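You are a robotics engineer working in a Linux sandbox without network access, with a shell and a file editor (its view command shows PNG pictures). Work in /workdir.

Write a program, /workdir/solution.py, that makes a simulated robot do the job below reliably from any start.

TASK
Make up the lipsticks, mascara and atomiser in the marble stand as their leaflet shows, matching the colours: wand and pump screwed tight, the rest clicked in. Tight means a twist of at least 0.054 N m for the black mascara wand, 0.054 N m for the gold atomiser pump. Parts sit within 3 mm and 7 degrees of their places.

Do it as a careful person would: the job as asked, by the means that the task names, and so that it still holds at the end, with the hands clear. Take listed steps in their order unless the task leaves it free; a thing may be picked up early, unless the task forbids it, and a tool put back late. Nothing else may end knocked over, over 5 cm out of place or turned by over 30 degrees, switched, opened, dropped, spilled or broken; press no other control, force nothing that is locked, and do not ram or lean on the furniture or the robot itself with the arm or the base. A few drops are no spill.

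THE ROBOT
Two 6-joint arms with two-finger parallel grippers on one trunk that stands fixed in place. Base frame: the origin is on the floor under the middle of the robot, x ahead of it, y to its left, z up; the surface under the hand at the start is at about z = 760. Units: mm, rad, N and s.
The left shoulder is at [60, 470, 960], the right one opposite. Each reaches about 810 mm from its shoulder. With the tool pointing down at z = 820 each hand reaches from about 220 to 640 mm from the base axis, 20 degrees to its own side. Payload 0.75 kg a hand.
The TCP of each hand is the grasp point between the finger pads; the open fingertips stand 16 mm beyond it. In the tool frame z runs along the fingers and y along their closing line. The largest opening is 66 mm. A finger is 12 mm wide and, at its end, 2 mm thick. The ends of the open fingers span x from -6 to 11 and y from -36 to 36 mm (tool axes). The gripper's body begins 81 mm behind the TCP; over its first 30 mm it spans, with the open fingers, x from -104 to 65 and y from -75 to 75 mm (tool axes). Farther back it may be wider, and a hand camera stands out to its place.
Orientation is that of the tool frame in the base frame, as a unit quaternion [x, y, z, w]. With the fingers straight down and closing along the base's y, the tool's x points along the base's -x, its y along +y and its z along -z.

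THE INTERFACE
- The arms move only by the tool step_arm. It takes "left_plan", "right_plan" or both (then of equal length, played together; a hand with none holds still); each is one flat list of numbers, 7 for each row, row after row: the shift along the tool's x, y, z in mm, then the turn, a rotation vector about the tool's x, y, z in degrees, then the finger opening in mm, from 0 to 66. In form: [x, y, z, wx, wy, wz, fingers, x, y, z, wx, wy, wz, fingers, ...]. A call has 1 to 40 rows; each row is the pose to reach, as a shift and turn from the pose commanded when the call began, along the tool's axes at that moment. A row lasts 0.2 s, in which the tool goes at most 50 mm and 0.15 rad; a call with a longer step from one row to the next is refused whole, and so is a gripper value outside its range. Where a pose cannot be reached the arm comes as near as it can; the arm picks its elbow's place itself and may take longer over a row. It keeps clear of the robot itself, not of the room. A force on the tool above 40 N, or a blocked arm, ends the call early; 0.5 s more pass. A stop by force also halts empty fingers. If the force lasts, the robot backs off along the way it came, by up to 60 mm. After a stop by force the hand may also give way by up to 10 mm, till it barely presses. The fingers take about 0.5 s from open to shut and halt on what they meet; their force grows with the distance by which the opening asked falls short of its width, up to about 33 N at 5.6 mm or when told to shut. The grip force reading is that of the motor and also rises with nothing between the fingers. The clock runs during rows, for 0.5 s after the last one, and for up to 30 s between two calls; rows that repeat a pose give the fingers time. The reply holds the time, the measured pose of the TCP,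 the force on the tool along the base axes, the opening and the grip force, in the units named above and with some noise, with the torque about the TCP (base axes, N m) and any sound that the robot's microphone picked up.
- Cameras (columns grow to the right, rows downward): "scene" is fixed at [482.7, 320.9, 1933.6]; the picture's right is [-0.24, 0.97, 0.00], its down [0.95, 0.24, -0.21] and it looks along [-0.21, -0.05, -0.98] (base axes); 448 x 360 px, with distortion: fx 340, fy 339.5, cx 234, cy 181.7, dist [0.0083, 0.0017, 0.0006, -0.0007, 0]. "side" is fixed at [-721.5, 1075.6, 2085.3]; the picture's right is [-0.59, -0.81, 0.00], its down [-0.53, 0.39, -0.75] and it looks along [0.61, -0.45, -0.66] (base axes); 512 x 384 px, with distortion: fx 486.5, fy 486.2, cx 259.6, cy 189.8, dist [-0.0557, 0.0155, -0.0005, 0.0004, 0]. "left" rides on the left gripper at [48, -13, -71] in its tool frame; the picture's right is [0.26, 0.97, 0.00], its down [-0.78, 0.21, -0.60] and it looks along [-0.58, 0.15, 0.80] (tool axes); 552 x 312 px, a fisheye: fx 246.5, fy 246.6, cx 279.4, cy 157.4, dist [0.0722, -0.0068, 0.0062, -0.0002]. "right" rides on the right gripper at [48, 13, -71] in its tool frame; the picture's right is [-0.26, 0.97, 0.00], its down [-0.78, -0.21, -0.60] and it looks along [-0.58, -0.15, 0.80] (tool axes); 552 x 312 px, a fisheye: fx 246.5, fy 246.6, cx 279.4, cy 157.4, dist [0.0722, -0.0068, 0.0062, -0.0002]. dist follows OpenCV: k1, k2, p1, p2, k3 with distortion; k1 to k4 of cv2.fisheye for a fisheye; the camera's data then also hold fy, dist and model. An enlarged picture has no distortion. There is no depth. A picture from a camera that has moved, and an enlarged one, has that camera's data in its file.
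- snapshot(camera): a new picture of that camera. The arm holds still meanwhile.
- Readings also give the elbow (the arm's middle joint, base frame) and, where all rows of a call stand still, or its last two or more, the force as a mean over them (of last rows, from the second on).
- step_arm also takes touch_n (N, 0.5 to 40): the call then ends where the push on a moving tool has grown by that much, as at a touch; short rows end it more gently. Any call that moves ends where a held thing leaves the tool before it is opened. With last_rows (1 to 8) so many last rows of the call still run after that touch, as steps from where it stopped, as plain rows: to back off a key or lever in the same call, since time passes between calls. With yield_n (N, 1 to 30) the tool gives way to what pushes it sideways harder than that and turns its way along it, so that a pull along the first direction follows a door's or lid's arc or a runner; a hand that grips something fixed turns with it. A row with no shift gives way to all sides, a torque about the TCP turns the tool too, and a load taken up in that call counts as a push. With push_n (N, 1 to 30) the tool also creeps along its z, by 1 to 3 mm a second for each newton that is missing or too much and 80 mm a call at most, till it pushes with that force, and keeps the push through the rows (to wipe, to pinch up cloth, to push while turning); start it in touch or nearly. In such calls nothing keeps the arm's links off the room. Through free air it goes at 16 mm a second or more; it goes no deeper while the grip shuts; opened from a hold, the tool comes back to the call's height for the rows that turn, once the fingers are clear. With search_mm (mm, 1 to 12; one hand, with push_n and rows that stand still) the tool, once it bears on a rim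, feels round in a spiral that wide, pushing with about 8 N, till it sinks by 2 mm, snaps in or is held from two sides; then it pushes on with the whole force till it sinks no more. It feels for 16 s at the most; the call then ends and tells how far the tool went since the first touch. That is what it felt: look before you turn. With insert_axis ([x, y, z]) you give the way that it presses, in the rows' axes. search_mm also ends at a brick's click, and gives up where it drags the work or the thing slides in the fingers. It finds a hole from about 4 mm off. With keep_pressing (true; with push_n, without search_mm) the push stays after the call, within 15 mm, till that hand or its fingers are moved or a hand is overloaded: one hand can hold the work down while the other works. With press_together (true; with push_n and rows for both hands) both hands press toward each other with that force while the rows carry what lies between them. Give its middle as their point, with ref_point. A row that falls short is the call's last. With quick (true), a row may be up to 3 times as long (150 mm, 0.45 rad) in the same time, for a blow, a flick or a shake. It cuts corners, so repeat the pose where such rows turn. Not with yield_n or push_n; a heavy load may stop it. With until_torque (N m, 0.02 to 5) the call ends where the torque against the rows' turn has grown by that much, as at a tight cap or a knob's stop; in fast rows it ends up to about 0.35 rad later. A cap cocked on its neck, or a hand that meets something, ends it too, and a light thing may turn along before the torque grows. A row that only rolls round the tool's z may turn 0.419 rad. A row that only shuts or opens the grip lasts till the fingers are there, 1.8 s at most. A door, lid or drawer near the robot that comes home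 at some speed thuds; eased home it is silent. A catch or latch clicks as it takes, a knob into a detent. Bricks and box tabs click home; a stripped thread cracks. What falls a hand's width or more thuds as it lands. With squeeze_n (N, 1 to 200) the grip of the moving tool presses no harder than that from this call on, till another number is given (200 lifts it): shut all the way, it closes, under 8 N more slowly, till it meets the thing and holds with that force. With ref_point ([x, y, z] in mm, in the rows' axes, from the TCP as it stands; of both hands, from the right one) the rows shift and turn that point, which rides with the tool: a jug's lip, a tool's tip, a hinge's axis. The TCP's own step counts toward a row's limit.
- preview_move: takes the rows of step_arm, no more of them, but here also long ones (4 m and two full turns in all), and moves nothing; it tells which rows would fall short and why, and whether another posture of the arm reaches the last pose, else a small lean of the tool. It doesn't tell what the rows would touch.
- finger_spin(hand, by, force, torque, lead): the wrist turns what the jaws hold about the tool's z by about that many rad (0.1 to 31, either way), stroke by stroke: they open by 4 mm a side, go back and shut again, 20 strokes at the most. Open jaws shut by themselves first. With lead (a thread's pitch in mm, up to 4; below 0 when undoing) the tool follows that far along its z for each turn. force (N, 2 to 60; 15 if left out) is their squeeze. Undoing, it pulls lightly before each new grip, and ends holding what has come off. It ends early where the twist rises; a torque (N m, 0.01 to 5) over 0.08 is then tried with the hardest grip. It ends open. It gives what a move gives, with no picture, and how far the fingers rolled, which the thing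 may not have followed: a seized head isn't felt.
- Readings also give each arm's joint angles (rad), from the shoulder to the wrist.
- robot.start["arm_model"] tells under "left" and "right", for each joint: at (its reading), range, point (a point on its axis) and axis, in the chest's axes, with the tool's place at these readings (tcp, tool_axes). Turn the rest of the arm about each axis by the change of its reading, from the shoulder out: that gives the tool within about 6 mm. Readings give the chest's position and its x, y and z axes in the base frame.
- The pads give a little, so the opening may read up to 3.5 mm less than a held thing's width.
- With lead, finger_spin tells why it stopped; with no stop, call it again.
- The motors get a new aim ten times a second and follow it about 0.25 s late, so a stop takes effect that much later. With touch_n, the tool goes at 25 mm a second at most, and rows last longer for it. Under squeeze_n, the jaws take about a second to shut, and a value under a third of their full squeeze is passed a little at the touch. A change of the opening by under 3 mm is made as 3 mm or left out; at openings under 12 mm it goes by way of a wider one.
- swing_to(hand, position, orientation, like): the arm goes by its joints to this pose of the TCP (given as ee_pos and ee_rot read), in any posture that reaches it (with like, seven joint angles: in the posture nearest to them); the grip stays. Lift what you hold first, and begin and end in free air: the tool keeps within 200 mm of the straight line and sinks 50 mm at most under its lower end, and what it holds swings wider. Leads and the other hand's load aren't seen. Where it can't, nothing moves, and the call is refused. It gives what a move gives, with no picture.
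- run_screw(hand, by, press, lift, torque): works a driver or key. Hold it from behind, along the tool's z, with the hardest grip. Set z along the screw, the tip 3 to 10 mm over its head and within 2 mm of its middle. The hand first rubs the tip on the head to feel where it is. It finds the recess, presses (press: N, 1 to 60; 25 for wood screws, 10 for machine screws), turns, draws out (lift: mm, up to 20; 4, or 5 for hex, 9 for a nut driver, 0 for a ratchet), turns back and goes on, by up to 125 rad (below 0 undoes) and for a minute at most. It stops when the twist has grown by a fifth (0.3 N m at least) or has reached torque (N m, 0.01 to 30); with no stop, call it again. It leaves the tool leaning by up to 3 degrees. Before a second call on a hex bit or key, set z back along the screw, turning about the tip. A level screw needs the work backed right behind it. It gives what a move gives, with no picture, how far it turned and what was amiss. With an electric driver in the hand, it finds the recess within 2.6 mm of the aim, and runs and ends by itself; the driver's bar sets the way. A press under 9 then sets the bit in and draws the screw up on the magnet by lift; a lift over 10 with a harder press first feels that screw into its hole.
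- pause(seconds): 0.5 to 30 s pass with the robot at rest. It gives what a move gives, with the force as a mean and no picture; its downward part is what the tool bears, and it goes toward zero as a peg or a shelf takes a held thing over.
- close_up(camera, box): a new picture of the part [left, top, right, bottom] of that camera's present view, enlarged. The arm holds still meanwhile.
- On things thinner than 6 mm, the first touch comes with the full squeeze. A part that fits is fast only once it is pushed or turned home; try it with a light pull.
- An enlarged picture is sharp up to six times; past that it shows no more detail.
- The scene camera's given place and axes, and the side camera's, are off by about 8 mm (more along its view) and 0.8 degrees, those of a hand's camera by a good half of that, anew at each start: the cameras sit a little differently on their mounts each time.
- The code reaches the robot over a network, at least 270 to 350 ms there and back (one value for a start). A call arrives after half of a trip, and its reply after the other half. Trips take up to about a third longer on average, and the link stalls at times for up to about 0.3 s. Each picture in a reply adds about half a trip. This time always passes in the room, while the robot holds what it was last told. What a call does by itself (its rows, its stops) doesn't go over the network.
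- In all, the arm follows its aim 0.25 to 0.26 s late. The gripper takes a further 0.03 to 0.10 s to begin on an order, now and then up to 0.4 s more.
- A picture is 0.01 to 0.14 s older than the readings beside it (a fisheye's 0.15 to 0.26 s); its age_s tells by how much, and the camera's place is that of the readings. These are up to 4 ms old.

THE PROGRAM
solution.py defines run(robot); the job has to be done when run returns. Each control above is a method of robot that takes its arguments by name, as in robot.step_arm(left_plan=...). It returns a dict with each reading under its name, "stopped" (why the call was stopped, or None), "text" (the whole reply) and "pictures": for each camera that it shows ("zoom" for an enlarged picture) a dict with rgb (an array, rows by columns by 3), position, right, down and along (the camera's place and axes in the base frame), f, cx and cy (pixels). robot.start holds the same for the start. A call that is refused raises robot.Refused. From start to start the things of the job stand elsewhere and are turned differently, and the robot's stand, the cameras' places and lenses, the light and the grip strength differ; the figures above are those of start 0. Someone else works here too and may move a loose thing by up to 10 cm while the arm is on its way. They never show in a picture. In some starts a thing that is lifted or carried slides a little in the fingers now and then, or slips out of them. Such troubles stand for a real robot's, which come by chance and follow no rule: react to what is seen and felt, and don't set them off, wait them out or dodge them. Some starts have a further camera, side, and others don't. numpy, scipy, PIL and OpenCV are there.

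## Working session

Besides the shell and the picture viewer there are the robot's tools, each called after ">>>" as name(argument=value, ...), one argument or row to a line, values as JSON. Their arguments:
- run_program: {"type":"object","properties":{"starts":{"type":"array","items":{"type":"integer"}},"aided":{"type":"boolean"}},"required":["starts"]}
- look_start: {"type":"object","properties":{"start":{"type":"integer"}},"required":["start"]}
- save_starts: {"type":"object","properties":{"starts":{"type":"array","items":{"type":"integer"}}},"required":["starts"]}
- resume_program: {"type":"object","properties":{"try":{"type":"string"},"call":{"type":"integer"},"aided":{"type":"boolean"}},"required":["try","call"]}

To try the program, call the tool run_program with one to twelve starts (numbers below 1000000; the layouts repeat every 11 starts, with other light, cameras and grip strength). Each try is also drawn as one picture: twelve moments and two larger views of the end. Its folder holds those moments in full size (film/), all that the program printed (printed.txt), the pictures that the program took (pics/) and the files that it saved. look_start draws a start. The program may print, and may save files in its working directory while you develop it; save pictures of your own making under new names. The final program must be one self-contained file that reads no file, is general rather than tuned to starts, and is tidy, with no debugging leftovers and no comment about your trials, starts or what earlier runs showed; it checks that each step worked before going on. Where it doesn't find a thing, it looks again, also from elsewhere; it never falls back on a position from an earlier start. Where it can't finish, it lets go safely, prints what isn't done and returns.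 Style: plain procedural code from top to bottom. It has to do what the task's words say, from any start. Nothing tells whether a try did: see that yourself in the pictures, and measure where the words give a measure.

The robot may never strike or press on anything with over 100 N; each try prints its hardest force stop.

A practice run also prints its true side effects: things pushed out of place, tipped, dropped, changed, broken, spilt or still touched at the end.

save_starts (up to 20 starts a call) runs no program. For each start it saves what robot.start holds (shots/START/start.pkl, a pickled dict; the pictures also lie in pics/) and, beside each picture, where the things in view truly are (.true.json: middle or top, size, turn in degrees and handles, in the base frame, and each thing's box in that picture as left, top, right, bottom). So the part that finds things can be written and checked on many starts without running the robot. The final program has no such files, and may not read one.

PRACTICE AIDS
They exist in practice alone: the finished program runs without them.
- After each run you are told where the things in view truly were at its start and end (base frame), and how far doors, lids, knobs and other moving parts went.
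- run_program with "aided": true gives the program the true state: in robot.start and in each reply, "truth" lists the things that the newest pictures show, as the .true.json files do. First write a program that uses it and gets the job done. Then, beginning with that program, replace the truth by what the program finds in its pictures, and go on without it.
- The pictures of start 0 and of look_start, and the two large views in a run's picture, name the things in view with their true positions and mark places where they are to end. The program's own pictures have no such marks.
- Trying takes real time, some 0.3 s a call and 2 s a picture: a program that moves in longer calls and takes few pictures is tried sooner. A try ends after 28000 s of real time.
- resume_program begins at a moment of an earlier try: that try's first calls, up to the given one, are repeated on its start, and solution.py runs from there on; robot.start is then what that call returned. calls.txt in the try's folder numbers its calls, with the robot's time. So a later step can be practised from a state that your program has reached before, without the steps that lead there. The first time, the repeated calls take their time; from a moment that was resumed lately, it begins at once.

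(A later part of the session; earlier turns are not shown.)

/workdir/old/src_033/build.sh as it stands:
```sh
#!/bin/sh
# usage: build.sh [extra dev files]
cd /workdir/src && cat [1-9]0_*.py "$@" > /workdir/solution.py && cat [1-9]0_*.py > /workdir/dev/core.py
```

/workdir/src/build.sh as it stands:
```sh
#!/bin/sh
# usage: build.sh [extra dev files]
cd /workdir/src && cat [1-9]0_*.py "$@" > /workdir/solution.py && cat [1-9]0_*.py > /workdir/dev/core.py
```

```bash
cd /workdir/src && cat 60_steps.py
```

```text
# ---------------------------------------------------------------- looking

def kind(name):
    return name if name == 'teal cover' else name.split()[-1]


def other_hand(hand):
    return HANDS[hand == 'left']


def fixture_of(name):
    return next((fixture for fixture in FIXTURES if name in group(fixture)), None)


def scenery():
    return [name for fixture in FIXTURES if pose_of(fixture)[2, 3] > 0 for name in group(fixture)]


def observe(hand, name, point=None, spread=6, half=100, needed=None):
    """Takes a picture and corrects the belief by it. What is needed has to show where it is believed to be."""
    view, before = take_view(hand, point, half), remember()
    shares = fit(view, [*(other for other in scenery() if other != name), name], spread)
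    if needed and evidence(view, [needed], shares[needed]) < -12:
        recall(before)
        raise Trouble(f'the {needed} is not where it was')


def close_view(hand, name, point):
    return take_view(hand, point, 35 + length_of(name) // 2)


def check_place(hand, name, spread=6):
    """Makes sure by a picture that a part is still where it was, if the camera can see it from here."""
    if fixture_of(name):
        return observe(hand, name, spread=spread, needed=fixture_of(name))
    view = take_view(hand)
    fit(view, scenery(), spread)
    if len(expected_edges(view, [name]).pixels) > 20:
        before = remember()
        loosen(name, spread / 2, .05)
        if fit(view, [name], 2.5 * spread)[name] < 0.5:
            loosen(name, 1, .02)
            if fit(close_view(hand, name, middle_of(name)), [name], spread=4)[name] < 0.36:
                recall(before)
                raise Trouble(f'the {name} is not where it was')


def look_at_held(viewer, name):
    """Finds how the part lies in the fingers, allowing for more and more sliding until its outline fits."""
    view, before, tries = take_view(viewer, middle_of(name)), remember(), []
    for slide in (1, 3, 6):
        recall(before)
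        doubt(name, slide * np.array([1, 0.5, 2, .02, .03, .01]), GRIP_HEIGHTS[kind(name)])
        tries.append((fit(view, [name], spread=5 + 3 * slide)[name] - 0.02 * slide, remember()))
        if tries[-1][0] > 0.3:
            break
    recall(best_of(tries)[1])


# ---------------------------------------------------------------- taking and setting down

GRIP_HEIGHTS = {'case': 32, 'refill': 39, 'cover': 33, 'barrel': 48, 'neck': 18, 'wand': 78, 'flask': 43, 'pump': 55,
                'teal cover': 17}
TRAVEL_Z = 902.0  # the height of the tool at which it, and a standing part in it, clear all that stands about
PARKS = {'right': pointing((330, -220, 935), 0.5), 'left': pointing((370, 300, 935), -0.3)}


def aloft(tool):
    return raised(tool, max(0, TRAVEL_Z - tool[2, 3]))


def skyline():
    return max([TABLE_Z] + [heights_of(name)[1] for name in scenery()])


def travel(hand, *goals):
    """Goes straight up until the hand and its load clear all that stands about, then through the goals."""
    rise = max([0] + [skyline() + 10 - heights_of(name)[0] for name in group(hand)[1:]])
    move(hand, aloft(raised(pose_of(hand), rise)), *goals)


def park(hand):
    if np.linalg.norm(difference(PARKS[hand], pose_of(hand))[:2]) > 25:
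        travel(hand, raised(PARKS[hand], 50 * any(name in THREADED for name in group(hand))))


def heading_of(tool):
    """The way that an upright tool's camera looks."""
    return np.arctan2(-tool[1, 0], -tool[0, 0])


def width_at(name, height=None):
    return 2 * next(prism.half[0] for prism in SHAPES[name] if prism.top >= (height or GRIP_HEIGHTS[kind(name)]))


def hold(name, yaw, tilt, roll=0.0):
    """The tool's pose in the frame of a part that it holds."""
    return pointing((0, 0, GRIP_HEIGHTS[kind(name)]), yaw, tilt) @ rigid(turn=(0, 0, roll)) @ rigid(-PAD)


def ease(hand, name, tool, least=0):
    """How easily a hand comes down to this pose about a part: the more the better, and 0 where it cannot."""
    low = joints_for(hand, tool)
    high = None if low is None else joints_for(hand, aloft(tool), low)
    if high is None or min(low[4], high[4]) < 0.3 or np.abs(high - low).max() > 1:
        return 0
    room = clearance(tool, width_at(name) + 14, [name])
    return (room > least) * (min(room, 5) + 4 * min(low[2], 1) + 2 * min(low[4], high[4], 0.6))


def choose_hold(hand, name, tilts):
    """The best way for this hand to take a standing part, or None where it cannot."""
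    part, options, heading = pose_of(name), [], 0.5 if hand == 'right' else -0.3
    for tilt in np.radians(tilts):
        for yaw in np.radians(np.arange(0, 360, 30 if SHAPES[name][0].round else 90)):
            score = ease(hand, name, part @ hold(name, yaw, tilt))
            if score:
                options.append((score + np.cos(yaw + yaw_of(part) - heading) - 6 * tilt, yaw, tilt))
    return hold(name, *max(options)[1:]) if options else None


def free_spots(name):
    """Free places on the table that both hands reach, well back from its edge; the best come first."""
    spots = np.array([(x, y, TABLE_Z + 5) for x in range(280, 400, 10) for y in range(-60, 200, 10)], float)
    room = np.min([distance_to(other, spots) for other in SHAPES if holder_of(other) == 'table' and other != name], axis=0)
    right, left = (np.linalg.norm(spots[:, :2] - world.arms[hand].points[1, :2], axis=1) for hand in ('right', 'left'))
    order = np.argsort(10 * (45 - room).clip(0) + 5 * (right - 590).clip(0) + 5 * (left - 555).clip(0) - spots[:, 0])
    chosen = []
    for spot in spots[order][room[order] > 25] - (0, 0, 5):
        if all(np.linalg.norm(spot - other) > 30 for other in chosen):
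            chosen.append(spot)
    return chosen[:8]


def standing_place(hand, name, held, least=0):
    """Where on the table, and turned how, this hand can stand a part that it holds so; None where it cannot."""
    for spot in free_spots(name):
        options = []
        for yaw in np.radians(np.arange(0, 360, 15)):
            tool = upright(spot, yaw) @ held
            score = ease(hand, name, tool, least)
            if score:
                options.append((score + np.cos(joints_for(hand, tool)[5]), yaw))
        if options:
            return upright(spot, max(options)[1])
    return None


def reach_round(hand, name, anchor, held):
    """Comes down over a part until it stands between the open fingers, with the tool at this pose on the anchor."""
    def goal(above):
        return raised(pose_of(anchor) @ held, above)

    world.arms[hand].opening = width_at(name, carry(inverse(pose_of(name)) @ goal(0), PAD)[2]) + 14
    park(other_hand(hand))
    travel(hand, aloft(goal(45)))
    check_place(hand, name)
    move(hand, goal(45))
    check_place(hand, name)
    top = heights_of(name)[1] - carry(goal(0), PAD)[2] + 12
    move(hand, goal(top), speed=10)
    check_place(hand, name, spread=3)
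    settle(hand, goal(top), PAD, 1.5)
    move(hand, goal(0), speed=6)
    if pose_of(hand)[2, 3] > goal(6)[2, 3]:
        raise Trouble(f'the {hand} hand has come down on something')
    settle(hand, goal(0), PAD, 1.2, tries=3)
    print('at grasp', difference(goal(0), pose_of(hand)))


def take(hand, name, held):
    reach_round(hand, name, name, held)
    grip(hand, 0)
    if abs(world.arms[hand].gap - width_at(name) + 1.5) > 4:
        raise Trouble(f'the {hand} hand missed the {name}')
    if fixture_of(name):
        doubt(fixture_of(name), (1, 1, 0, 0, 0, .005))
    put(name, hand, inverse(pose_of(hand)) @ pose_of(name), (0.5, 0.8, 0.5, .02, .01, .03), GRIP_HEIGHTS[kind(name)])
    move(hand, raised(pose_of(hand), 12), speed=4)
    move(hand, raised(pose_of(hand), 65 if name in THREADED else 50), speed=15)
    look_at_held(hand, name)
    print('in hand', world.places[name][1][:3, 3], world.arms[hand].gap)


def tool_for(name, part):
    """The tool pose that brings a held part to this pose."""
    return part @ inverse(world.places[name][1])


def set_down(hand, name, part):
    """Puts the held part on the table in this pose."""
    park(other_hand(hand))
    move(hand, aloft(pose_of(hand)), aloft(tool_for(name, part)), raised(tool_for(name, part), 25))
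    look_at_held(hand, name)
    observe(hand, name)
    move(hand, raised(tool_for(name, part), 8), speed=8)
    move(hand, raised(tool_for(name, part), -1.5), speed=3, touching=True)
    print('set down', difference(part, pose_of(name)))
    put(name, 'table', rigid((*difference(pose_of(name), part)[:2], -TABLE_Z)) @ part, (.1, .1, .1, .002, .002, .03))
    loosen(name, 2, .05)
    grip(hand, width_at(name) + 14)
    move(hand, raised(pose_of(hand), 45), speed=10)
    check_place(hand, name)


# ---------------------------------------------------------------- picking up a part that has fallen over

def lying(name, up=(-1, 0, 0)):
    """A part on its side with its middle over the origin, its top toward x and this direction of its own frame up."""
    pose = rigid((-length_of(name) / 2, 0, girth_of(name)))
    pose[:3, :3] = (0, 0, 1), np.cross(up, (0, 0, 1)), up
    return pose


def lying_holds(name, part, tilts):
    """The hands and holds, best first, with which a part that lies so can be taken at these angles to its axis."""
    options, rise = [], max(0, 10 - girth_of(name))
    for hand in HANDS:
        for rank, tilt in enumerate(np.radians(tilts)):
            for turn in (0, np.pi):
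                tool = raised(part @ hold(name, np.arctan2(-part[2, 1], -part[2, 0]), tilt, turn), rise)
                score = ease(hand, name, tool)
                if score:
                    options.append((0.3 * rank - score, len(options), hand, inverse(part) @ tool))
    return [option[2:] for option in sorted(options)]


def plan_righting(name, part):
    """A hand and a slanting hold with which a part that lies so can be taken and then turned upright; or None."""
    for hand, held in lying_holds(name, part, (55, 50, 45, 60, 40, 65)):
        if (slanted_turns(hand, name, resting(name), held) if name in THREADED
                else standing_place(hand, name, held, least=2) is not None):
            return hand, held
    return None


def lying_place(hand, name, held):
    """Where this hand can lay a part that it holds so, if possible such that it can be turned upright; or None."""
    up, places = -held[:3, 2] * (1, 1, 0) / np.linalg.norm(held[:2, 2]), [None]
    for spot in free_spots(name)[:4]:
        for swerve in np.radians(sorted(range(-150, 210, 30), key=lambda degrees: abs(degrees - 20))):
            part = upright(spot, bearing('left', spot) + swerve) @ lying(name, up)
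            ends = carry(part, [(0, 0, 0), (0, 0, length_of(name))])
            if min(distance_to(fixture, ends).min() for fixture in FIXTURES) > 18 and ease(hand, name, part @ held, -3):
                if plan_righting(name, part):
                    return part
                places.insert(-1, part)
    return places[0]


def pick_up(name):
    """Takes a lying part at a slant to turn it upright, or else from straight above to lay it down more handily."""
    plans = [plan_righting(name, pose_of(name)), *lying_holds(name, pose_of(name), (90, 80, 100))]
    if not any(plans):
        raise Trouble(f'the {name} lies out of reach')
    hand, held = next(filter(None, plans))
    print('pick up', name, hand, np.degrees(np.arccos(-held[2, 2])).round(), held[2, 0].round(2))
    take(hand, name, held)
    park(hand)


# ---------------------------------------------------------------- putting the parts together

# For each part, in the leaflet's order: what takes it, where along that, and the heights of its foot there when it
# is home and when it meets the mouth.
SEATS = {'red case': ('stand', -90, 12, 34), 'purple case': ('stand', -30, 12, 34), 'barrel': ('stand', 30, 12, 34),
         'flask': ('stand', 90, 12, 34), 'red refill': ('red case', 0, 16, 38), 'purple refill': ('purple case', 0, 16, 38),
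         'red cover': ('red refill', 0, 22, 60), 'purple cover': ('purple refill', 0, 22, 60), 'neck': ('barrel', 0, 52, 60),
         'wand': ('neck', 0, -40, 20), 'pump': ('flask', 0, 8, 62), 'teal cover': ('pump', 0, 58, 73)}
THREADED = {'wand': 74, 'pump': 49}  # the height at which the fingers turn them
RIMS = {'wand': -28, 'pump': 18}  # the height of the foot when the cap meets the bottle's neck
THREAD_LENGTH = 6
TIGHT = 0.054  # N m


def seat_pose(name, height, yaw=0.0):
    holder, along = SEATS[name][:2]
    return pose_of(holder) @ upright((along, 0, height), yaw)


def foot_of(name):
    """Where the part's foot is, from the axis of its seat."""
    return carry(inverse(seat_pose(name, 0)), pose_of(name)[:3, 3])


def rest_height(name):
    """How deep a part goes into its seat before it is pressed or screwed."""
    return SEATS[name][2] + (THREAD_LENGTH if name in THREADED else 0 if SEATS[name][0] == 'stand' else 1.5)


def resting(name, yaw=0.0):
    return seat_pose(name, rest_height(name), yaw)


def seat_turns(name, held, bent=ELBOW_BENT):
    """The turns at which the left hand can seat a part that it holds so; best is to look across the row of sockets."""
    across, turns = yaw_of(pose_of('stand')) - np.copysign(np.pi / 2, np.sin(yaw_of(pose_of('stand')))), []
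    for swerve in np.radians((0, -30, -60, -90)):
        yaw = across + swerve - heading_of(resting(name) @ held)
        yaw = yaw if SHAPES[name][0].round else np.round(yaw / (np.pi / 2)) * np.pi / 2
        tool = resting(name, yaw) @ held
        if joints_for('left', aloft(tool), bent=bent) is not None and clearance(tool, width_at(name) + 14, [name]) > -1:
            turns.append(yaw)
    return turns


def seat_tilt(name):
    """By how many degrees the left hand has to slant its tool to reach a part's seat."""
    return next((tilt for tilt in (0, 12, 20) if seat_turns(name, hold(name, 0, np.radians(tilt)))), 20)


def bring_over(hand, name, yaw):
    def over(height):
        return tool_for(name, seat_pose(name, height, yaw))

    entry = SEATS[name][3]
    park(other_hand(hand))
    travel(hand, over(max(entry + 22, skyline() + 12 - seat_pose(name, 0)[2, 3])))
    look_at_held(hand, name)
    observe(hand, name, needed='stand')
    move(hand, over(entry + 22), speed=15)
    observe(hand, name, needed='stand')


def lower(hand, name, yaw, look):
    """Lowers the held part into its seat in short steps, drawing back and aiming anew whenever it meets something."""
    entry, end, random = SEATS[name][3], rest_height(name), np.random.default_rng(0)
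    level, guided = entry, entry - 3 if SEATS[name][0] == 'stand' else RIMS.get(name, -np.inf) - 1

    def over(height, aside=(0, 0)):
        return tool_for(name, seat_pose(name, height, yaw) @ rigid((*aside, 0)))

    for attempt in range(10):
        aside = random.normal(0, 0.7, 2) * (attempt > 2)
        move(hand, over(level + 5), speed=6)
        look()
        if level > entry - 2 or name in THREADED:
            settle(hand, over(level + 3, aside), world.places[name][1][:3, 3], 0.8, swing=0.008 if level > entry - 2 else 0.003)
        print('  aimed', name, foot_of(name), np.degrees(lean_of(pose_of(name))).round(1))
        stride = 5
        while level > end + 2.5:
            move(hand, over(max(level - stride, end - 1), aside), speed=3, touching=True)
            print('  lowered', foot_of(name))
            stuck, level = foot_of(name)[2] > max(level - 2.5, end + 2.5), min(foot_of(name)[2], entry)
            if stuck:
                break
            stride, aside = 9, (0, 0)
        else:
            return
        if level < guided:  # begun and caught aslant: eased off, it slides in when let go
            move(hand, over(level + 2), speed=3)
            print('  eased', foot_of(name))
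            if foot_of(name)[2] < entry - 1:
                return
            level = entry
    raise Trouble(f'the {name} does not go in')


def click_in(hand, name):
    """Presses the held part, harder and harder, until it is heard to click."""
    for force in (12, 22, 30, 36):
        if 'snap' not in world.heard:
            push(hand, force, pose_of(name)[:3, 3])
            print('  pushed', force, foot_of(name), world.heard)
    if 'snap' in world.heard:
        world.fast.add(name)
    relax(hand)


def see_seated(hand, name, guesses):
    """Finds how a part sits in its seat, from guesses of its height, with how far that and its lean may be off."""
    holder, along, _, entry = SEATS[name]
    view, yaw, tries = take_view(hand, middle_of(name), 130), yaw_of(world.places[name][1]), []
    fit(view, [other for other in scenery() if other != name], spread=5)
    before = remember()
    for height, sink, lean in guesses:
        recall(before)
        put(name, holder, upright((along, 0, height), yaw), (0.3, 0.3, sink, lean, lean, .02), entry - height)
        tries.append((fit(view, [name], spread=4 + 150 * lean)[name] - 0.5 * lean, remember()))
    recall(best_of(tries)[1])
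    print('seated', name, foot_of(name), np.degrees(lean_of(pose_of(name))).round(), [round(t[0], 2) for t in tries], truth_of(name))


def let_go(hand, name):
    """Opens the fingers, draws back, and sees whether the part has come to rest in its place or has stuck above it."""
    holder, along, home, _ = SEATS[name]
    yaw, height = yaw_of(inverse(pose_of(holder)) @ pose_of(name)), foot_of(name)[2]
    put(name, holder, upright((along, 0, height), yaw), np.ones(6))
    grip(hand, world.arms[hand].gap + 16)
    doubt('stand', (0.7, 0.7, 0, 0, 0, .004))
    move(hand, raised(pose_of(hand), 12), speed=4)
    move(hand, raised(pose_of(hand), 38), speed=15)
    loose = [(rest_height(name), 2, .01), (max(height - 3, home), 3, .12)]
    see_seated(hand, name, [(home, 0.3, .01)] if name in world.fast else loose)


def insert(hand, name, yaw):
    def look():
        doubt(name, (0.5, 0.2, 0.5, .005, .015, .005), GRIP_HEIGHTS[kind(name)])
        observe(hand, name, middle_of(name), spread=4)

    bring_over(hand, name, yaw)
    mark('hover ' + name)
    world.heard.clear()
    lower(hand, name, yaw, look)
    if SEATS[name][0] != 'stand':
        click_in(hand, name)
    let_go(hand, name)


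def slanted_turns(hand, name, part, held, spare=1):
    """The turns of a long part about its axis that the slanting tool can give it here: cost, turn and joints of each."""
    options, outward = [], 1 if hand == 'right' else -1
    for swerve in np.radians(np.arange(-45, 46, 7.5)):
        x, y = (part @ held)[:2, 2]
        yaw = bearing(hand, part[:3, 3]) + swerve - np.arctan2(y, x)
        tool = part @ upright((0, 0, 0), yaw) @ held
        low = joints_for(hand, tool)
        high = None if low is None else joints_for(hand, raised(tool, 75), low, ELBOW_LEAST + 0.3 * spare)
        if high is not None and min(low[4], high[4]) > 0.2 + 0.1 * spare and np.abs(high - low).max() < 1:
            room = clearance(tool, width_at(name) + 14, [name])
            if room > 3 * spare:
                comfort = min(room, 10) / 10 + min(low[4], high[4], 0.5) + 3 * min(high[2], 1) + 0.3 * outward * swerve
                options.append((-comfort, yaw, low))
    return options


def plan_transfer(name):
    """The wand and the pump don't stand by themselves, so one hand has to reach both places, by slanting the tool."""
    for tilt in np.radians(np.arange(30, 76, 5)):
        held = hold(name, 0, tilt, np.pi)
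        for hand in HANDS:
            ends = slanted_turns(hand, name, resting(name), held)
            plans = [(cost + more + 0.3 * np.abs(first - last).max(), yaw)
                     for cost, yaw, first in slanted_turns(hand, name, pose_of(name), held) for more, _, last in ends]
            if plans:
                print('transfer', name, hand, np.degrees(tilt))
                return hand, upright((0, 0, 0), min(plans)[1]) @ held
    raise Trouble(f'neither hand reaches both the {name} and its seat')


def watch(hand, point):
    """Brings a hand's camera to where it sees this point from the side."""
    heading = bearing(hand, point)
    world.arms[hand].opening = WIDEST
    for distance in range(190, 400, 20):
        tool = pointing((*(point - distance * direction(heading))[:2], 915), heading, 0.4)
        angles = joints_for(hand, tool)
        if angles is not None and angles[2] > 0.8:
            return travel(hand, tool)
    raise Trouble(f'the {hand} hand cannot look at the stand')


def thread_in(hand, name, ends):
    """Leads the stem into its bottle, while the other hand's camera watches from the side."""
    other = other_hand(hand)

    def look():
        doubt(name, (0.5, 0.2, 0.5, .005, .015, .005), GRIP_HEIGHTS[kind(name)])
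        observe(other, name, carry(pose_of(name), (0, 0, 25)), spread=4, half=70)
        observe(hand, name, middle_of(name), spread=3)

    yaw = min((cost + 0.3 * np.abs(angles - true_angles(hand)).max(), yaw) for cost, yaw, angles in ends)[1]
    bring_over(hand, name, yaw)
    watch(other, seat_pose(name, 0)[:3, 3])
    observe(other, 'stand', needed='stand')
    look_at_held(other, name)
    mark('hover ' + name)
    lower(hand, name, yaw, look)
    let_go(hand, name)
    observe(other, name, middle_of(name), spread=4, half=70)
    print('  from the side', foot_of(name))


def screw_tight(name):
    """Turns the part in strokes of the wrist. The light squeeze limits the twist: once it is tight, the fingers slip."""
    hand, stroke, twists = 'left', 2.8, []
    arm, width, holder, home = world.arms[hand], width_at(name, THREADED[name]), SEATS[name][0], SEATS[name][2]
    pads = carry(resting(name), (0, 0, THREADED[name]))
    angles = reach_for(hand, pointing(pads + (0, 0, PAD[2]), bearing(hand, pads)), bent=ELBOW_BENT)
    tool = forward(hand, angles)[0]
    tool[:3, 3] = pads - tool[:3, 2] * PAD[2]
    reach_round(hand, name, holder, inverse(pose_of(holder)) @ tool)
    relax(hand)
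    mark('round ' + name)
    friction = np.mean([roll(hand, 0.2) for _ in range(6)])
    for count in range(12):
        roll(hand, arm.angles[5] - stroke / 2)
        grip(hand, 0, squeeze=14 + 4 * max(0, count - 8))
        if abs(arm.gap - width) > 4:
            raise Trouble(f'the {hand} hand missed the {name}')
        for _ in range(5):
            twists.append(roll(hand, stroke / 5) - friction)
            tight = sum(twists[-5:]) / 5 > 1.6 * TIGHT
            if tight:
                break
        grip(hand, width + 10)
        print('  stroke', count, round(friction, 3), np.round(twists[-5:], 2), arm.gap, truth_of(name))
        if tight:
            break
    move(hand, raised(pose_of(hand), 50), speed=10)
    see_seated(hand, name, [(home + 1, 1, .01), (rest_height(name) + 2, 2, .05)])
    if tight and foot_of(name)[2] < home + 3:
        world.fast.add(name)


def fetch(name):
    if lean_of(pose_of(name)) > 0.5:
        return pick_up(name)
    if name in THREADED:
        hand, held = plan_transfer(name)
        return take(hand, name, held)
    ways = [('left', (seat_tilt(name),)), ('right', (15, 25, 35, 45)), ('left', (15, 25, 35, 45))]
    for hand, tilts in ways[holder_of(name) == 'block':]:
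        held = choose_hold(hand, name, tilts)
        if held is not None:
            return take(hand, name, held)
    raise Trouble(f'the {name} is out of reach')


def put_on_table(hand, name):
    """Stands the held part on the table for the left hand to take from above, or lays it down if it cannot stand."""
    held = tool_for(name, np.eye(4))
    part = None if name in THREADED else standing_place(hand, name, held)
    if part is None:
        part = lying_place(hand, name, held)
    if part is None:
        raise Trouble(f'the {hand} hand finds no place for the {name}')
    set_down(hand, name, part)


def deliver(hand, name):
    """Takes the held part to its seat if this hand can do that as it holds it, and else to the table."""
    held = tool_for(name, np.eye(4))
    tilt = np.degrees(np.arccos(-held[2, 2]))
    if name in THREADED and tilt < 78:
        ends = slanted_turns(hand, name, resting(name), held) or slanted_turns(hand, name, resting(name), held, spare=0)
        if ends:
            return thread_in(hand, name, ends)
    elif hand == 'left' and tilt < seat_tilt(name) + 14:
        turns = seat_turns(name, held) or seat_turns(name, held, ELBOW_LEAST)
        if turns:
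            return insert(hand, name, turns[0])
    put_on_table(hand, name)


def advance(name):
    """Does the next step for a part, going by where it is."""
    holder = holder_of(name)
    if holder in HANDS:
        deliver(holder, name)
    elif holder != SEATS[name][0] or foot_of(name)[2] > rest_height(name) + (9 if name in THREADED else 4) or (
            lean_of(pose_of(name)) > 0.12):
        fetch(name)
    elif holder == 'stand':
        world.fast.add(name)
    elif name in THREADED:
        screw_tight(name)
    else:
        fetch(name)
```

```bash
cd /workdir/src && cat 70_job.py hooks.py x1.py x3.py
```

```text
# ---------------------------------------------------------------- finding what is not where it was

NOWHERE = upright((0, 0, -2000))


def look_toward(hand, place, heading, back, height):
    """Brings an empty hand to where its camera sees a place from this side. Tells whether it could."""
    for distance in range(back, back + 240, 30):
        tool = pointing((*(place - distance * direction(heading))[:2], height), heading)
        if len(group(hand)) == 1 and tool[0, 3] > PLINTH_X and joints_for(hand, tool) is not None and (
                distance == back or len(group(other_hand(hand))) > 1):
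            park(other_hand(hand))
            world.arms[hand].opening = WIDEST
            travel(hand, tool)
            return True
    return False


def views_about(place):
    """Pictures of what lies about a place, from one side after the other."""
    for swerve, back, height in ((0, 110, 945), (-0.9, 50, 915), (0.9, 50, 915), (0, -20, 915), (0.4, 150, 925)):
        for hand in HANDS if place[1] > 0 else HANDS[::-1]:
            if look_toward(hand, place, bearing(hand, place) + swerve, back, height):
                yield take_view(hand)


def bears_out(view, name):
    """Tells whether the view shows the block or the stand about where it is believed to be."""
    before = remember()
    loosen(name, 3, .02)
    if evidence(view, group(name), fit(view, group(name), spread=10)['all'] - 0.15) > 10:
        return True
    recall(before)
    return False


def locate_fixture(name, near):
    """Looks for the block or the stand until a new view bears out where it was last found."""
    for view in views_about(near):
        if bears_out(view, name):
            return
        find_fixture(view, name)
    raise Trouble(f'the {name} is nowhere to be seen')


def suppose(name, holder, local):
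    """Takes a part to rest about there, for a picture to bear out."""
    if holder == 'table':
        put(name, holder, local, (.2, .2, .2, .015, .015, .01), length_of(name) / 2)
        loosen(name, 3, .15)
    else:
        put(name, holder, local, (1, 1, 2.5, .02, .02, .03))


def weigh(view, name, guesses):
    """Fits a part to the view from each guess of where it rests. Gives the share and the belief of each."""
    before, tries = remember(), []
    for holder, local in guesses:
        suppose(name, holder, local)
        tries.append((fit(view, [name], spread=4)[name], remember()))
        recall(before)
    return tries


def table_guesses(view, name, centres, step, apart):
    """The four likeliest ways, so many mm apart, in which the view shows a part standing or lying about these places."""
    stances = [upright((0, 0, 0), yaw) @ lying(name) for yaw in np.radians(range(0, 360, 12))]
    if name not in THREADED:
        stances += [upright((0, 0, 0), yaw) for yaw in np.radians([0] if SHAPES[name][0].round else range(0, 90, 15))]
    guesses, taken = [], []
    for _, pose in search_table(view, name, stances, centres, step):
        ends = carry(pose, [(0, 0, 0), (0, 0, length_of(name))])
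        if all(np.linalg.norm(ends - other, axis=1).max() > apart for other in taken):
            taken.append(ends)
            guesses.append(('table', raised(pose, -TABLE_Z)))
    return guesses[:4]


def spot_part(view, name, near, radius):
    """Checks in enlarged pictures a part's pocket, its seat, and what looks like it within radius of a place."""
    homes = [('block', upright(POCKETS[name])), (SEATS[name][0], upright((SEATS[name][1], 0, rest_height(name))))]
    grid = np.stack(np.meshgrid(np.arange(TABLE_X + 20, 700, 40), np.arange(-440, 560, 40), TABLE_Z), -1).reshape(-1, 3)
    centres = grid[np.linalg.norm(grid[:, :2] - near[:2], axis=1) < radius]
    guesses = [home for home, (share, _) in zip(homes, weigh(view, name, homes)) if share > 0.3]
    tries = [(0, remember())]
    for holder, local in guesses + table_guesses(view, name, centres, 2, length_of(name) + 15):
        middle = carry(pose_of(holder) @ local, (0, 0, length_of(name) / 2))
        close = close_view(view['hand'], name, middle)
        tries += weigh(close, name, table_guesses(close, name, [(*middle[:2], TABLE_Z)], 1, 8) if holder == 'table'
                       else [(holder, local)])
        print('  candidate', holder, middle, [round(t[0], 2) for t in tries[-4:]])
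        if best_of(tries)[0] > 0.65:
            break
    share, belief = best_of(tries)
    recall(belief)
    return share > 0.45


def confirm_part(name):
    """Looks at a part found on the table from two more sides, which also tells a lying part's ends apart."""
    fallen, pose, scores = lean_of(pose_of(name)) > 0.5, pose_of(name), []
    flips = [np.eye(4), rigid((0, 0, length_of(name)), (np.pi, 0, 0))][:1 + fallen]
    along = np.arctan2(pose[1, 2], pose[0, 2])
    for heading in (along, along + np.pi) if fallen else (-0.5,):
        hand = next((hand for swerve in (0, 0.4, -0.4, 0.8, -0.8) for back in (110, 60) for hand in HANDS
                     if look_toward(hand, middle_of(name), heading + swerve, back, TRAVEL_Z)), None)
        if hand:
            loosen(name, 2, .03)
            observe(hand, name)
            tries = weigh(close_view(hand, name, middle_of(name)), name, [('table', world.places[name][1] @ flip) for flip in flips])
            scores.append([share for share, _ in tries])
    print('  confirm', np.round(scores, 2).tolist())
    if scores:
        suppose(name, 'table', world.places[name][1] @ flips[np.mean(scores, axis=0).argmax()])
    return not scores or np.max(scores) > 0.45


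def locate_part(name):
    """Looks for a part from one side after the other, and ever farther from where it was."""
    near, last = middle_of(name), world.places[name]
    for count, view in enumerate(views_about(near)):
        put(name, 'table', NOWHERE, np.ones(6))
        fit(view, scenery(), spread=8)
        if spot_part(view, name, near, 150 + 30 * count) and (holder_of(name) != 'table' or confirm_part(name)):
            return
    suppose(name, *last)
    if last[0] == 'table':
        raise Trouble(f'the {name} is nowhere to be seen')


def regroup(name, search):
    """After a mishap: draws the hands up, and finds out anew where things are."""
    take_reading(world.robot.pause(seconds=1))
    for hand, arm in world.arms.items():
        if holder_of(name) == hand and arm.gap < 5:
            put(name, 'table', upright((*middle_of(name)[:2], 0)), np.ones(6))
        if holder_of(name) != hand:
            grip(hand, arm.gap + 16)
        travel(hand)
    for fixture in FIXTURES:
        locate_fixture(fixture, middle_of(fixture))
    if holder_of(name) == 'table' or search and holder_of(name) not in HANDS and name not in world.fast:
        locate_part(name)
        print('found', name, holder_of(name), middle_of(name), pose_of(name)[:3, 2], truth_of(name))


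# ---------------------------------------------------------------- the job

LOOKOUTS = {'block': ('right', pointing((370, -95, 965)), pointing((345, -20, 930), 0.5)),
            'stand': ('left', pointing((420, 180, 950)), pointing((380, 110, 920), -0.5))}


def survey():
    """Finds how the cameras sit, where the block and the stand are, and with these how far the joints' readings err."""
    for hand, first, _ in LOOKOUTS.values():
        move(hand, first, speed=30)
    for hand in HANDS:
        views = []
        for opening in (22, 44, 66):
            grip(hand, opening)
            views.append((take_view(hand), world.arms[hand].gap))
        calibrate_mount(hand, views)
    for fixture, (hand, _, _) in LOOKOUTS.items():
        find_fixture(take_view(hand), fixture)
    for fixture, (hand, first, second) in LOOKOUTS.items():
        park(other_hand(hand))
        travel(hand, second)
        view = take_view(hand)
        if not bears_out(view, fixture):
            find_fixture(view, fixture)
            locate_fixture(fixture, first[:3, 3] + (50, 0, 0))
        elif fixture == 'stand':
            fit(view, scenery(), spread=20)


def attempt(step, *arguments):
    """Does a step and tells whether it worked."""
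    try:
        step(*arguments)
    except (Trouble, world.robot.Refused, np.linalg.LinAlgError) as trouble:
        print(f'Trouble: {trouble}')
        return False
    return True


def make_up(name):
    """Takes a part from wherever it is to its seat, going on from what is seen after each mishap."""
    mishaps = 0
    for _ in range(25):
        if name in world.fast:
            return
        if not attempt(advance, name):
            mishaps += 1
            mark(f'mishap {name}')
            if mishaps > 6 or not any(attempt(regroup, name, mishaps > 1) for _ in range(2)):
                return


def free_hands(name):
    """Puts away a part that could not be fitted, and draws the hands back."""
    if holder_of(name) in HANDS:
        attempt(put_on_table, holder_of(name), name)
    for hand, arm in world.arms.items():
        if holder_of(name) == hand:
            put(name, 'table', NOWHERE, np.ones(6))
        attempt(grip, hand, arm.gap + 16)
        attempt(park, hand)


def run(robot):
    set_up(robot)
    if attempt(survey) or attempt(survey):
        mark('surveyed')
        for name, (holder, *_) in SEATS.items():
            if holder == 'stand' or holder in world.fast:
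                make_up(name)
                mark(f'done {name} {name in world.fast}')
                if name not in world.fast:
                    free_hands(name)
    for hand in HANDS:
        attempt(park, hand)
    left = [name for name in SEATS if name not in world.fast]
    print('Not done: ' + ', '.join(left) if left else 'All parts are in their places.')
# ---- development hooks
import pickle, os, time, inspect
np.set_printoptions(suppress=True, linewidth=220, precision=2)
DBG = SimpleNamespace(calls=0, n=0, log=[], truth={}, verbose=True)
import builtins, traceback
def print(*a, **k):
    with open('dbg.txt', 'a') as f: builtins.print(*a, file=f, **k)
class Proxy:
    def __init__(self, robot): self._r = robot; self.start = robot.start; self.Refused = robot.Refused
    def __getattr__(self, k):
        f = getattr(self._r, k)
        def g(**kw):
            r = f(**kw); DBG.calls += 1
            for t in r.get('truth', []) or []:
                o = DBG.truth.get(t['name'])
                if o and any(w in t['name'] for w in ('red ', 'purple ', 'mascara', 'atomiser', 'marble', 'block')) and np.linalg.norm(np.subtract(o['centre'], t['centre'])) > 6 and not any(w in t['name'] for w in getattr(DBG, 'current', '-').split()[-1:]): print('   !!! MOVED #%d' % DBG.calls, t['name'], o['centre'], o['yaw'], '->', t['centre'], t['yaw'], t['tilt'])
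                DBG.truth[t['name']] = t
            if 'left_ee_pos' in r: DBG.last = r
            DBG.log.append((DBG.calls, k, kw, {a: b for a, b in r.items() if a != 'pictures'}))
            if r.get('stopped') or any(w in r['text'] for w in ('click', 'thud', 'crack', 'sound', 'hear')): print('   #%d %s TEXT' % (DBG.calls, k), [l[:110] for l in r['text'].split('\n') if not l.startswith(('left_', 'right_', 'chest', 'clock', 'left joints', 'right joints'))])
            return r
        return g
def draw(view, names, k=2):
    e = expected_edges(view, names)
    im = cv2.resize(view['rgb'][:, :, ::-1], None, fx=k, fy=k, interpolation=cv2.INTER_CUBIC)
    if len(e.pixels):
        off, st = find_edges(view, e.pixels, e.normals, 1.5 * view['zoom'])
        for uv, r, s in zip(e.pixels, off, st):
            cv2.circle(im, tuple(np.round(((uv + .5) * k - .5) * 16).astype(int).tolist()), 14, (0, 255, 0) if abs(r) < 0.6 * view['zoom'] and s > 2.5 else (255, 0, 255), -1, cv2.LINE_AA, 4)
    return im
def state():
    return pickle.dumps({k: v for k, v in vars(world).items() if k != 'robot'})
_fit = fit
def fit(view, names, *a, **kw):
    DBG.n += 1
    os.makedirs('fits', exist_ok=True)
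    pickle.dump((state(), {k: v for k, v in view.items() if k not in ('smooth', 'rgb')}, cv2.imencode('.png', view['rgb'])[1], names, a, kw, dict(DBG.truth)), open(f'fits/{DBG.n:03d}.pkl', 'wb'))
    before = inverse(pose_of(view['hand'])) @ pose_of(names[-1])
    s = _fit(view, names, *a, **kw)
    d = inverse(before) @ inverse(pose_of(view['hand'])) @ pose_of(names[-1])
    print(f'  fit {DBG.n} #{DBG.calls} {view["hand"]} z{view["zoom"]:.1f} {names[-1]}({len(names)}) all {s["all"]:.2f} own {s[names[-1]]:.2f} B {s.get("block",-1):.2f} S {s.get("stand",-1):.2f} moved', d[:3, 3], np.degrees(turn_of(d)))
    cv2.imwrite(f'fits/{DBG.n:03d}.jpg', draw(view, names, 2 if view['zoom'] < 1.1 else 1.3))
    return s
_run_path = run_path
def run_path(hand, path, *a, **options):
    q0 = true_angles(hand); r = _run_path(hand, path, *a, **options)
    if DBG.verbose: print(f'    #{DBG.calls} {hand} rows {len(path)} dq', np.round((path[-1] - q0) * 1000).astype(int), 'err', np.round((true_angles(hand) - path[-1]) * 1000).astype(int), difference(pose_of(hand), forward(hand, path[-1])[0])[:3].round(1), 'F', DBG.last[hand + '_ft_force'])
    return r
def truth_of(name):
    ws = {'teal cover': ['atomiser', 'cover']}.get(name, name.split())
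    return [(t['centre'], t['tilt']) for n, t in DBG.truth.items() if all(w in n for w in ws)][:1]
def versus(name, ref):
    a, b = truth_of(name), truth_of(ref)
    return ('belief', (middle_of(name) - middle_of(ref)).round(1), np.degrees(lean_of(pose_of(name))).round(1), 'truth', np.subtract(a[0][0], b[0][0]), a[0][1], b[0][1]) if a and b else ()
def mark(tag):
    pickle.dump((DBG.calls, state()), open(f'state_{DBG.calls}.pkl', 'wb')); print('== MARK', tag, 'call', DBG.calls, *([(1000 * a.friction).round(1) for a in world.arms.values()] if 'done' in tag else []))
def restore(robot, path):
    DBG.calls, s = pickle.load(open('/workdir/runs/' + path, 'rb')); vars(world).update(pickle.loads(s)); world.robot = robot; world.heard = []; world.fast = getattr(world, "fast", set())
    for h in HANDS: world.arms[h].lens = {k: v for k, v in pickle.load(open('/workdir/shots/0/start.pkl', 'rb'))['pictures'][h].items()} if not hasattr(world.arms[h], 'lens') else world.arms[h].lens
_run = run
_make_up = make_up
def make_up(name):
    DBG.current = name; _make_up(name)
def run(robot):
    DBG.verbose = False
    try: experiment(Proxy(robot))
    except Exception as e: print(traceback.format_exc()); builtins.print('EXC', repr(e))
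    finally: pickle.dump(DBG.log, open('log.pkl', 'wb'))
def experiment(robot):
    _run(robot)
    builtins.print('not done:', [name for name in SEATS if name not in world.fast])
def experiment(robot):
    global deliver
    n=int(os.getcwd().split('start')[-1]); rng=np.random.default_rng(n)
    order=['red case','barrel','flask','red refill','purple cover','neck','teal cover']
    topple={order[n%7],order[(n+3)%7]}; print('TOPPLE',topple)
    _deliver=deliver
    def deliver(hand,name):
        if name not in topple or hand!='left': return _deliver(hand,name)
        topple.remove(name); home=upright((*middle_of(name)[:2],TABLE_Z))
        for trial in range(600):
            spot=home[:3,3]+np.r_[rng.uniform(-80,80,2),0]; tilt=np.radians(60)
            pose=rigid(spot,direction(rng.uniform(0,6.3))*tilt)@upright((0,0,0),rng.uniform(0,6.3))@rigid((0,0,-length_of(name)/2))
            pose=raised(pose,3+trial//60+length_of(name)/2*np.cos(tilt)+girth_of(name)*1.2*np.sin(tilt))
            if spot[0]>280 and min(distance_to(f,(spot+(0,0,5))[None]).min() for f in FIXTURES)>12+length_of(name)/2 and ease(hand,name,tool_for(name,pose),1): break
        else: print('NO TOPPLE'); return _deliver(hand,name)
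        move(hand,aloft(pose_of(hand)),aloft(tool_for(name,pose)),tool_for(name,pose))
        put(name,'table',raised(home,-TABLE_Z),np.ones(6)*.01); grip(hand,width_at(name)+14); move(hand,raised(pose_of(hand),60),speed=10); print('TOPPLED',name,spot,trial)
    _run(robot)
    builtins.print('not done:', [name for name in SEATS if name not in world.fast])
```

```bash
cd /workdir/src && ./build.sh hooks.py x3.py && python3 -c "import ast;ast.parse(open('/workdir/solution.py').read())" && mkdir -p /workdir/old/src_036 && cp *.py /workdir/old/src_036/
```

```text
(no output)
```

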